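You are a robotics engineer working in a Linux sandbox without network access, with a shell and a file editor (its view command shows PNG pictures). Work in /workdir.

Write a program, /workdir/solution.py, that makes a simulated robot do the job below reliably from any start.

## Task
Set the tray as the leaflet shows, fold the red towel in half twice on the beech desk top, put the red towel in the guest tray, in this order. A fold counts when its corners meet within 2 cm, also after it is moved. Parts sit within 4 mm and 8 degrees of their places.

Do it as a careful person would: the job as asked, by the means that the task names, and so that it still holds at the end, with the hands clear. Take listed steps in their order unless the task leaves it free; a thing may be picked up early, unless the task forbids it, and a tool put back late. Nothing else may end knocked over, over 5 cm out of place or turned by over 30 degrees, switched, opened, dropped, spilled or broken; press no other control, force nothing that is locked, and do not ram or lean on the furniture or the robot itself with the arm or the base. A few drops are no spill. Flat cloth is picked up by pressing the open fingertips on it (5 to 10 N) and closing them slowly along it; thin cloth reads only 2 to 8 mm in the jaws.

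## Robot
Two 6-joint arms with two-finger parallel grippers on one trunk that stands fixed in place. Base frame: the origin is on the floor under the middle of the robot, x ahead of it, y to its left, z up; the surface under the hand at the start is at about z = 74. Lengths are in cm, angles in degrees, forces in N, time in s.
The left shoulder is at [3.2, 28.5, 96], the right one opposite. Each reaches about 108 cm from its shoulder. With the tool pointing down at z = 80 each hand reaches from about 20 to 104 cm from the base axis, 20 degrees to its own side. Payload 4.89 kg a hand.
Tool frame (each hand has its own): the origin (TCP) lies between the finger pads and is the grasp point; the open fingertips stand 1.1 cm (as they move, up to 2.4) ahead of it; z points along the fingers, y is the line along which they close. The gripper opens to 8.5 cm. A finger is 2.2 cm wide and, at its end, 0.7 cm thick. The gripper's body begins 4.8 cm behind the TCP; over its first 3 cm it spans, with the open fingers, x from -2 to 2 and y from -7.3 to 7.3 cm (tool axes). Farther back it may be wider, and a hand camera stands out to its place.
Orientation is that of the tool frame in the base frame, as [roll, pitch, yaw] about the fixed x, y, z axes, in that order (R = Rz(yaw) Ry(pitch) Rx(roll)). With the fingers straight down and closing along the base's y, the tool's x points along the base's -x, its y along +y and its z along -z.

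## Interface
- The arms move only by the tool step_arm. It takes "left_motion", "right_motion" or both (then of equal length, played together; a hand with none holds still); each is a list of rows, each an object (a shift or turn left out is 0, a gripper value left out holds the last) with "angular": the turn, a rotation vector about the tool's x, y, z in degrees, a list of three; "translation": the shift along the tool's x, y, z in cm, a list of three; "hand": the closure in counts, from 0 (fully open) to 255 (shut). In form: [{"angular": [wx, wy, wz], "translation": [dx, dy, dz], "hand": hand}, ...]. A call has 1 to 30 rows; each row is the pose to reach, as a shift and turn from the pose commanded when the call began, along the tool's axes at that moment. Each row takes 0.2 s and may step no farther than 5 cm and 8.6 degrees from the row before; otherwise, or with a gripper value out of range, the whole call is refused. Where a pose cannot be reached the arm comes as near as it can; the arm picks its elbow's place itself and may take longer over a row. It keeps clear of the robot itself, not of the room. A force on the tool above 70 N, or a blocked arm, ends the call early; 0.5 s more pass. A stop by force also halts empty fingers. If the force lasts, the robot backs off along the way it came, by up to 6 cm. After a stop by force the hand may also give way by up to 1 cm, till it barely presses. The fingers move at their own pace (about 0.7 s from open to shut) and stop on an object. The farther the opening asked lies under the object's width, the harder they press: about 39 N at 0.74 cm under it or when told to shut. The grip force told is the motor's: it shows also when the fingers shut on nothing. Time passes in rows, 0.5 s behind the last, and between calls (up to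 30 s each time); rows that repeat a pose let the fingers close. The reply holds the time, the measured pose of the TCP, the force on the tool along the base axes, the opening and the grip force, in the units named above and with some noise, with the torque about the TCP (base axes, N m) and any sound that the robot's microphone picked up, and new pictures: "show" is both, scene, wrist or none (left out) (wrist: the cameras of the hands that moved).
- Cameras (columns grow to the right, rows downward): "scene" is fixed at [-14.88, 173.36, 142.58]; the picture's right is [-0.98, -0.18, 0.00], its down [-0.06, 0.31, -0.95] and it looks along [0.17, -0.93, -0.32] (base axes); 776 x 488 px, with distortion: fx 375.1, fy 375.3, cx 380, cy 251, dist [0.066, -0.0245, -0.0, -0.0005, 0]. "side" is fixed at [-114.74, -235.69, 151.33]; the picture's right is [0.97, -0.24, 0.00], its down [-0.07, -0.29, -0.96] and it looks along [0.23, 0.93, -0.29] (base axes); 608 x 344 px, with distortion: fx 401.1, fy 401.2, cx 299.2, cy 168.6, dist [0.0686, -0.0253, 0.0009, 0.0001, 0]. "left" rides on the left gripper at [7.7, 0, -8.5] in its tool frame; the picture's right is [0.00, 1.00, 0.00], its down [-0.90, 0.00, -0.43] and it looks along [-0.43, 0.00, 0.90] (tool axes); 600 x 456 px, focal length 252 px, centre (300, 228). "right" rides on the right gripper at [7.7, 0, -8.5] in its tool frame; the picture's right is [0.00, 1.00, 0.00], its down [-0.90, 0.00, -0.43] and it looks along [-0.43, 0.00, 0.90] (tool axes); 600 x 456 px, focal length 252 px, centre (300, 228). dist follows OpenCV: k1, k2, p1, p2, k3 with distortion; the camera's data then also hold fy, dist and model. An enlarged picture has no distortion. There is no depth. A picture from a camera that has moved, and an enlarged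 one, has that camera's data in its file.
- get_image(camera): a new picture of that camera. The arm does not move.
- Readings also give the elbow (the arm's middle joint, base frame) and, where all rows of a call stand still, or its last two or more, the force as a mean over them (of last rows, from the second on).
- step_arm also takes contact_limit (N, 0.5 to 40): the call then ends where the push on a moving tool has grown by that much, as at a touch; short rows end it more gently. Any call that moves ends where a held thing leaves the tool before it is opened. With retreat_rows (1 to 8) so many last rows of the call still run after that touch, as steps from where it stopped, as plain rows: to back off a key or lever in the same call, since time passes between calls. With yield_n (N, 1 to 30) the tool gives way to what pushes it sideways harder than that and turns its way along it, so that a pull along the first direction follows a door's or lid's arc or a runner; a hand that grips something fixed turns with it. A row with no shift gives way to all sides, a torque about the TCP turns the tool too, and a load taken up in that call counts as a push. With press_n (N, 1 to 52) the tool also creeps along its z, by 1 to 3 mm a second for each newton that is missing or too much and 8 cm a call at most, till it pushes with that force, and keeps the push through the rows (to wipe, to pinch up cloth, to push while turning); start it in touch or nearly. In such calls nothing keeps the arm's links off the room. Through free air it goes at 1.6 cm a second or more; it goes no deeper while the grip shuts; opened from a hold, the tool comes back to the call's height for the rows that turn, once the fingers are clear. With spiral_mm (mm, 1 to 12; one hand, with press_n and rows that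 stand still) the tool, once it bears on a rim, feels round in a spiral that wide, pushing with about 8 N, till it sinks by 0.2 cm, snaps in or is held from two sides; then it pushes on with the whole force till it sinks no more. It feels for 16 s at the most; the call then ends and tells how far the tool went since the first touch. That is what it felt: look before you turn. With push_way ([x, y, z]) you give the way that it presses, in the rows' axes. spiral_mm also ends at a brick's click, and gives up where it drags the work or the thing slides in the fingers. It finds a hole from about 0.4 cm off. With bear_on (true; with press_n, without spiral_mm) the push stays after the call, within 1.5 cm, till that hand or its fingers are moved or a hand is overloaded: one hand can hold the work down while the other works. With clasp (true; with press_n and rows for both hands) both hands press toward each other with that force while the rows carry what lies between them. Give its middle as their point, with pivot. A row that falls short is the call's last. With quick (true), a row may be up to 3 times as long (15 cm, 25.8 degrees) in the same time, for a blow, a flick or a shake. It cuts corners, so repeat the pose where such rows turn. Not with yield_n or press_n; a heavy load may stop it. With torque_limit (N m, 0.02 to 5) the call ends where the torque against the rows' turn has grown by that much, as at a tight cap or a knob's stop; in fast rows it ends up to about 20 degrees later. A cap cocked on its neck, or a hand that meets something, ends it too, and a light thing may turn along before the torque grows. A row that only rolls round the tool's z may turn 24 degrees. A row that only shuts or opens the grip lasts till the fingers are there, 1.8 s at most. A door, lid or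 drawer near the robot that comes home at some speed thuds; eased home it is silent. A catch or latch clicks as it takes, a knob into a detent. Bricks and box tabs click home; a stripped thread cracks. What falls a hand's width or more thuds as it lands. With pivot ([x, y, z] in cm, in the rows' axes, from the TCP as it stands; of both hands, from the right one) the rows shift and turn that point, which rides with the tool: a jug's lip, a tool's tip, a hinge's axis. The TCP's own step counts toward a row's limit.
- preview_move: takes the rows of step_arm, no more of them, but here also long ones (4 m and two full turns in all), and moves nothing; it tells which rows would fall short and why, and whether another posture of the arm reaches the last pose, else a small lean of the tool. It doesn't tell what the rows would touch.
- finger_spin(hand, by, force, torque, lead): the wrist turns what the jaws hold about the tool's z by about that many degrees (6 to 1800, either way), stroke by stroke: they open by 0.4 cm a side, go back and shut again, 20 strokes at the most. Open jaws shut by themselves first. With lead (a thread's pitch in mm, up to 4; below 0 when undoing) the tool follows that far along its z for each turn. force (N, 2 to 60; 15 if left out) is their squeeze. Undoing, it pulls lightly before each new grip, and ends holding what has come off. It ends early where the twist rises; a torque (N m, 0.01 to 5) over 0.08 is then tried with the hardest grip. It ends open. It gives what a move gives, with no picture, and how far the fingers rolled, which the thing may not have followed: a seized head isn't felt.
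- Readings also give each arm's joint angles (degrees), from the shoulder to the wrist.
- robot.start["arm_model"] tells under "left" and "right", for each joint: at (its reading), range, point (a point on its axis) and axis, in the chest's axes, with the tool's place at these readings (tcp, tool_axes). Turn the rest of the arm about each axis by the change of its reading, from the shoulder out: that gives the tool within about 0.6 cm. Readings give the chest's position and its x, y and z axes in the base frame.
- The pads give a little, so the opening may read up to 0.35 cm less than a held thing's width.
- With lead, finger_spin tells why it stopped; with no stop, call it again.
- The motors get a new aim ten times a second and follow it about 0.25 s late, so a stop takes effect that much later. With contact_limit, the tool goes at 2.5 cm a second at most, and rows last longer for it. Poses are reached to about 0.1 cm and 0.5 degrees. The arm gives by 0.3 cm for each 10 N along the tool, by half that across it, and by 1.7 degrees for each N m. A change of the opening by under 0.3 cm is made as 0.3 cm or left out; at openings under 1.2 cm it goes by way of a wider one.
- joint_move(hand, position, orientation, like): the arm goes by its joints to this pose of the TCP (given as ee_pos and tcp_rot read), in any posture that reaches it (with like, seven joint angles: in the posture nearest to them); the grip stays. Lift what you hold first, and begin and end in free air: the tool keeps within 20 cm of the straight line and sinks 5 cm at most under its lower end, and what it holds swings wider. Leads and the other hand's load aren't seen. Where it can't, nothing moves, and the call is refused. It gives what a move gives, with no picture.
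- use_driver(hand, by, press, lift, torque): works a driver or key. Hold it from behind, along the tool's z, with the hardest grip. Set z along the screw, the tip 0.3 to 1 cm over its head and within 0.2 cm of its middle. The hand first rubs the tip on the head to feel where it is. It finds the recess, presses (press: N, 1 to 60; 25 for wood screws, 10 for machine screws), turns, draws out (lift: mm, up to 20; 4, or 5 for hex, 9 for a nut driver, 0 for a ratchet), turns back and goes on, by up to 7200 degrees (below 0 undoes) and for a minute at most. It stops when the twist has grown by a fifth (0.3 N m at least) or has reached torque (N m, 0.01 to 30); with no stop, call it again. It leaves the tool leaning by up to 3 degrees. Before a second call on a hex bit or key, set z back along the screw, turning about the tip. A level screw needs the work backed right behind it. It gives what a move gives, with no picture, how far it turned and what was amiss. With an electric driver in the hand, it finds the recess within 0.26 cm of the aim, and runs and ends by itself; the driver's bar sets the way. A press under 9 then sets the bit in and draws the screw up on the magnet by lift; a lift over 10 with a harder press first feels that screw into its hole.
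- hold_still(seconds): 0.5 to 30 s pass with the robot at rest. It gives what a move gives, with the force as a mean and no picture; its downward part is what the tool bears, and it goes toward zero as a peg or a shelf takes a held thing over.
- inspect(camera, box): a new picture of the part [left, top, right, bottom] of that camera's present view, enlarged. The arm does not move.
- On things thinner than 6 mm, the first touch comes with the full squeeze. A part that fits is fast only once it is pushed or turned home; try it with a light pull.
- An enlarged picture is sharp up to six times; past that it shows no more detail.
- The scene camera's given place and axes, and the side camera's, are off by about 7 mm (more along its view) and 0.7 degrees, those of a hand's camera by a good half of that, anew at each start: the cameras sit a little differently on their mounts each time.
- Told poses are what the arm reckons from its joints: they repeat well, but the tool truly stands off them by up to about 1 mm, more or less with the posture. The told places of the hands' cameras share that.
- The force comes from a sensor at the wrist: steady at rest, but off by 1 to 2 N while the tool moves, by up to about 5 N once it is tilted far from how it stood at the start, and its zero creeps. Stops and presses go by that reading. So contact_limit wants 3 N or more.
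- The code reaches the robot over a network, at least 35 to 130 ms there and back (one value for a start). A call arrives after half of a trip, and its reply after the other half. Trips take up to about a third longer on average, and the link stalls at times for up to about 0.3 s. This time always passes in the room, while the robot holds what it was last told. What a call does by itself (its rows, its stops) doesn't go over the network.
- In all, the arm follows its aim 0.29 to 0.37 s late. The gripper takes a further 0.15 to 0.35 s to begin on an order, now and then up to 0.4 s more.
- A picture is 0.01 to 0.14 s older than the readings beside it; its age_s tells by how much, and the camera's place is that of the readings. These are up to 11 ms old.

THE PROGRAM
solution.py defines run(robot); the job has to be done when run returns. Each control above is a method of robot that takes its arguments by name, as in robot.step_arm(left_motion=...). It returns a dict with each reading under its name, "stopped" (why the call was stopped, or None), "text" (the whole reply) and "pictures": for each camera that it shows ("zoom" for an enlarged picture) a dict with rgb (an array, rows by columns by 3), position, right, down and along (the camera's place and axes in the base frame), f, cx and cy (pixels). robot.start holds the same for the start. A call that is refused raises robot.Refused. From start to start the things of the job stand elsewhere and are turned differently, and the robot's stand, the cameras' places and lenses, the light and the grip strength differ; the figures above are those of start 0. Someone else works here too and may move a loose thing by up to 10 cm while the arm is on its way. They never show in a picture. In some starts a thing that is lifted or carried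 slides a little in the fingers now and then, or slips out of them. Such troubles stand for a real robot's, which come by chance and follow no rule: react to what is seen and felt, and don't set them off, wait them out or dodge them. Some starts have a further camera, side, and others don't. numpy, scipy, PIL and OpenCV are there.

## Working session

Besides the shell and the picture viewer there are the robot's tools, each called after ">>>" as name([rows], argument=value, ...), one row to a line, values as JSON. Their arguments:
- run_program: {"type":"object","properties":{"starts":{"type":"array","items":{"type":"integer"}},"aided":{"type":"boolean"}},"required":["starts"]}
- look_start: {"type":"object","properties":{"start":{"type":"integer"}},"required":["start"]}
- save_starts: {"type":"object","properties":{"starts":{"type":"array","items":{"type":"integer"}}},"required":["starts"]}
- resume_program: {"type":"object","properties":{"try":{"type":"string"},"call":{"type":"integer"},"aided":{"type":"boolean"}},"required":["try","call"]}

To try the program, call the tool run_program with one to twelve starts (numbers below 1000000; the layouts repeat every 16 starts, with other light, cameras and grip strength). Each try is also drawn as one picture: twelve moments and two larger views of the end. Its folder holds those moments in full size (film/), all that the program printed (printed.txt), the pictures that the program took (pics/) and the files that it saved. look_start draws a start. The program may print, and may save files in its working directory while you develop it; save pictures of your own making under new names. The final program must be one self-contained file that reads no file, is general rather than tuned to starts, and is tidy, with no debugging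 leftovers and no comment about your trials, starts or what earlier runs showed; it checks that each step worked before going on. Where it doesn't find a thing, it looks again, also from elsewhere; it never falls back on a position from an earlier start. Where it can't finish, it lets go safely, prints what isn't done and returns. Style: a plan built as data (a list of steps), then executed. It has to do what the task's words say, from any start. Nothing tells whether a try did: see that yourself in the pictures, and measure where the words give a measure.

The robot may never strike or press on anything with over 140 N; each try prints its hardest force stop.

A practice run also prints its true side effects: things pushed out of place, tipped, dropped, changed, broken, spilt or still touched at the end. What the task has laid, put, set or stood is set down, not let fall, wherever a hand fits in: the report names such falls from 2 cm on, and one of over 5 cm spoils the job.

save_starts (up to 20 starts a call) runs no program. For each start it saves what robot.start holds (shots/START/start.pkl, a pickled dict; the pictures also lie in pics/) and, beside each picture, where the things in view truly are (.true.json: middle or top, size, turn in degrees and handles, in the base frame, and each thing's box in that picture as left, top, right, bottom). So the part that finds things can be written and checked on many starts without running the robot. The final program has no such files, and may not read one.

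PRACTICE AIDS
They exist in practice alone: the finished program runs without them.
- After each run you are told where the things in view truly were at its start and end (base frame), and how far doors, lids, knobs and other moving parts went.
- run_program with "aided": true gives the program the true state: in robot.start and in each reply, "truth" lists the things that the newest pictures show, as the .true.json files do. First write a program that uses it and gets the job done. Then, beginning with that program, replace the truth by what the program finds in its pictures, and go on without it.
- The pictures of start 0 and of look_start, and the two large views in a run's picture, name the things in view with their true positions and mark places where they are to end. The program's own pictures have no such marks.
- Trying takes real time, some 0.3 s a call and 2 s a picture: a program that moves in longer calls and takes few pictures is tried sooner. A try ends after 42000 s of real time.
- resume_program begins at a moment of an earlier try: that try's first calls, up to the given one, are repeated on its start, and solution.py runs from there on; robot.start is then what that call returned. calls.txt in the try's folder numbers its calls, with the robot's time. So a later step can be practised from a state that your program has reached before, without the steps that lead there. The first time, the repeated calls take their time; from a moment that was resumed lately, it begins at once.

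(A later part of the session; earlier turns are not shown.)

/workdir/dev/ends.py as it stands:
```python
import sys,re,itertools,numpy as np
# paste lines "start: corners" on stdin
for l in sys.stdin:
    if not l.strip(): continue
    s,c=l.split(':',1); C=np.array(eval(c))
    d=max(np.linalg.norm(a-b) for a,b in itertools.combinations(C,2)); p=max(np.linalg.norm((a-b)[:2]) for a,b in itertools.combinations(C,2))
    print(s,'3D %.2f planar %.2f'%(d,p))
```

```bash
cd /workdir && ls && ls runs | tail -5 && diff -r src dev/old/src_085; cat dev/e_redo.py; cat build.py
```

```text
build.py
dev
mont.py
pics
runs
shots
solution.py
src
start0
truths.py
view
086_start248
086_start249
086_start250
086_start251
086_start252
diff -r src/g_towel.py dev/old/src_085/g_towel.py
554,555c554,555
<     creases = (cloth.beside(0, SIDE[hand], 2.0, 6.0)[1] for hand in HANDS)
<     far_left, far_right = (np.array([x - 1.4, y]) @ cloth.box.axes for x, y in zip(creases, cloth.beside(1, 1.0, 1.5, 4.5)[::-1]))
---
>     far_left, far_right = (np.array([cloth.beside(0, SIDE[hand], 2.0, 6.0)[1] - 1.4, cloth.beside(1, 1.0, 1.5, 4.5)[int(hand == "left")]]) @ cloth.box.axes
>                            for hand in HANDS)
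579,580c579
<     """Whether the halves lie on each other.  An upper half that has swung toward the robot overshoots the lower corners."""
<     return lies_folded(bench.cloth, QUARTERED - (0.0, 0.4), 2.0, 0.47) and bench.cloth.box.skew > -2.5
---
>     return lies_folded(bench.cloth, QUARTERED - (0.0, 0.4), 2.0, 0.47)
_run=run
def run(robot):
    global PLAN, Bench
    robot=Spy(robot); bench=resume(robot,'/workdir/runs/086_start252'); bench.folded=True; bench.turns=1
    def look(b): see_towel(b,"right",np.array([b.front+5.0,0.0]),0.8)
    full=list(PLAN); k=len(full)-2; first=[True]
    def once(b):
        if first.pop() if first else False: look(b)
        else: fold_twice(b)
    def skip(step):
        return replace(step,action=lambda b: None if first else step.action(b),holds=step.holds and (lambda b: True if first else step.holds(b)))
    PLAN[:]=[skip(s) for s in full[:k]]+[replace(full[k],action=once),full[-1]]
    Bench=lambda r: bench
    _run(robot)
"""usage: build.py [experiment file]: joins src/*.py (plus dev/debug.py and the experiment) into solution.py; without one, the dev hooks are stripped"""
import sys,glob,re
code=''.join(open(f).read() for f in sorted(glob.glob('/workdir/src/*.py')))
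open('/workdir/dev/lib.py','w').write(code)
if len(sys.argv)>1:
    code+='\n\n'+open('/workdir/dev/debug.py').read()+'\n\n'+open('/workdir/dev/common.py').read()+'\n\n'+open(sys.argv[1]).read()
else:
    code=re.sub(r'(?m)^ *(note|snapshot|dump)\(.*\)\n','',code).replace(', show="wrist" )',')')
    assert not re.search(r'\b(note|snapshot|dump|variant)\(',code)
compile(code,'solution.py','exec')
open('/workdir/solution.py','w').write(code)
```

>>> resume_program(try="086_start252", call=220, aided=true)

```text
start 252: the program ran to its end; ended at 1430 s after 335 calls; force stops 0; side effects: none; picture: runs/087_start252/film.png
truly, at the start (base frame, cm): clay cup middle [82.0, -17.0, 77.6], turned -37.0 degrees; tea strainer middle [90.6, -7.4, 76.4], turned -94.0 degrees; clay lid middle [72.0, -10.8, 75.5], turned 74.0 degrees; sugar pot middle [64.0, -23.5, 76.8], turned -155.0 degrees; red towel middle [78.2, 21.3, 76.1], its own corners [[72.0, 18.8, 74.1], [78.0, 11.3, 74.1], [82.8, 35.0, 74.1], [69.2, 23.8, 74.1]], 29% lying open; beech desk top top [87.8, -6.0, 74.0], turned -90.0 degrees; guest tray top [74.0, -40.5, 74.5], turned -90.0 degrees; guest tray middle [79.6, -40.5, 75.0], turned -90.0 degrees
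truly, at the end (base frame, cm): clay cup middle [92.2, -44.9, 78.1], turned -34.0 degrees; tea strainer middle [92.1, -44.9, 80.1], turned -94.0 degrees; clay lid middle [92.2, -44.9, 83.4], turned 74.0 degrees; sugar pot middle [92.2, -35.4, 77.3], turned -148.0 degrees; red towel middle [74.2, -40.3, 75.2], its own corners [[64.3, -34.4, 75.3], [64.5, -34.5, 75.4], [64.5, -34.3, 74.6], [64.5, -34.4, 75.1]], 25% lying open; beech desk top top [87.8, -6.0, 74.0], turned -90.0 degrees; guest tray top [74.0, -40.5, 74.5], turned -90.0 degrees; guest tray middle [79.6, -40.5, 75.0], turned -90.0 degrees
setback in 'fold it in half again': the towel does not lie as it should
setback in 'spread the towel out': the towel does not lie as it should
```

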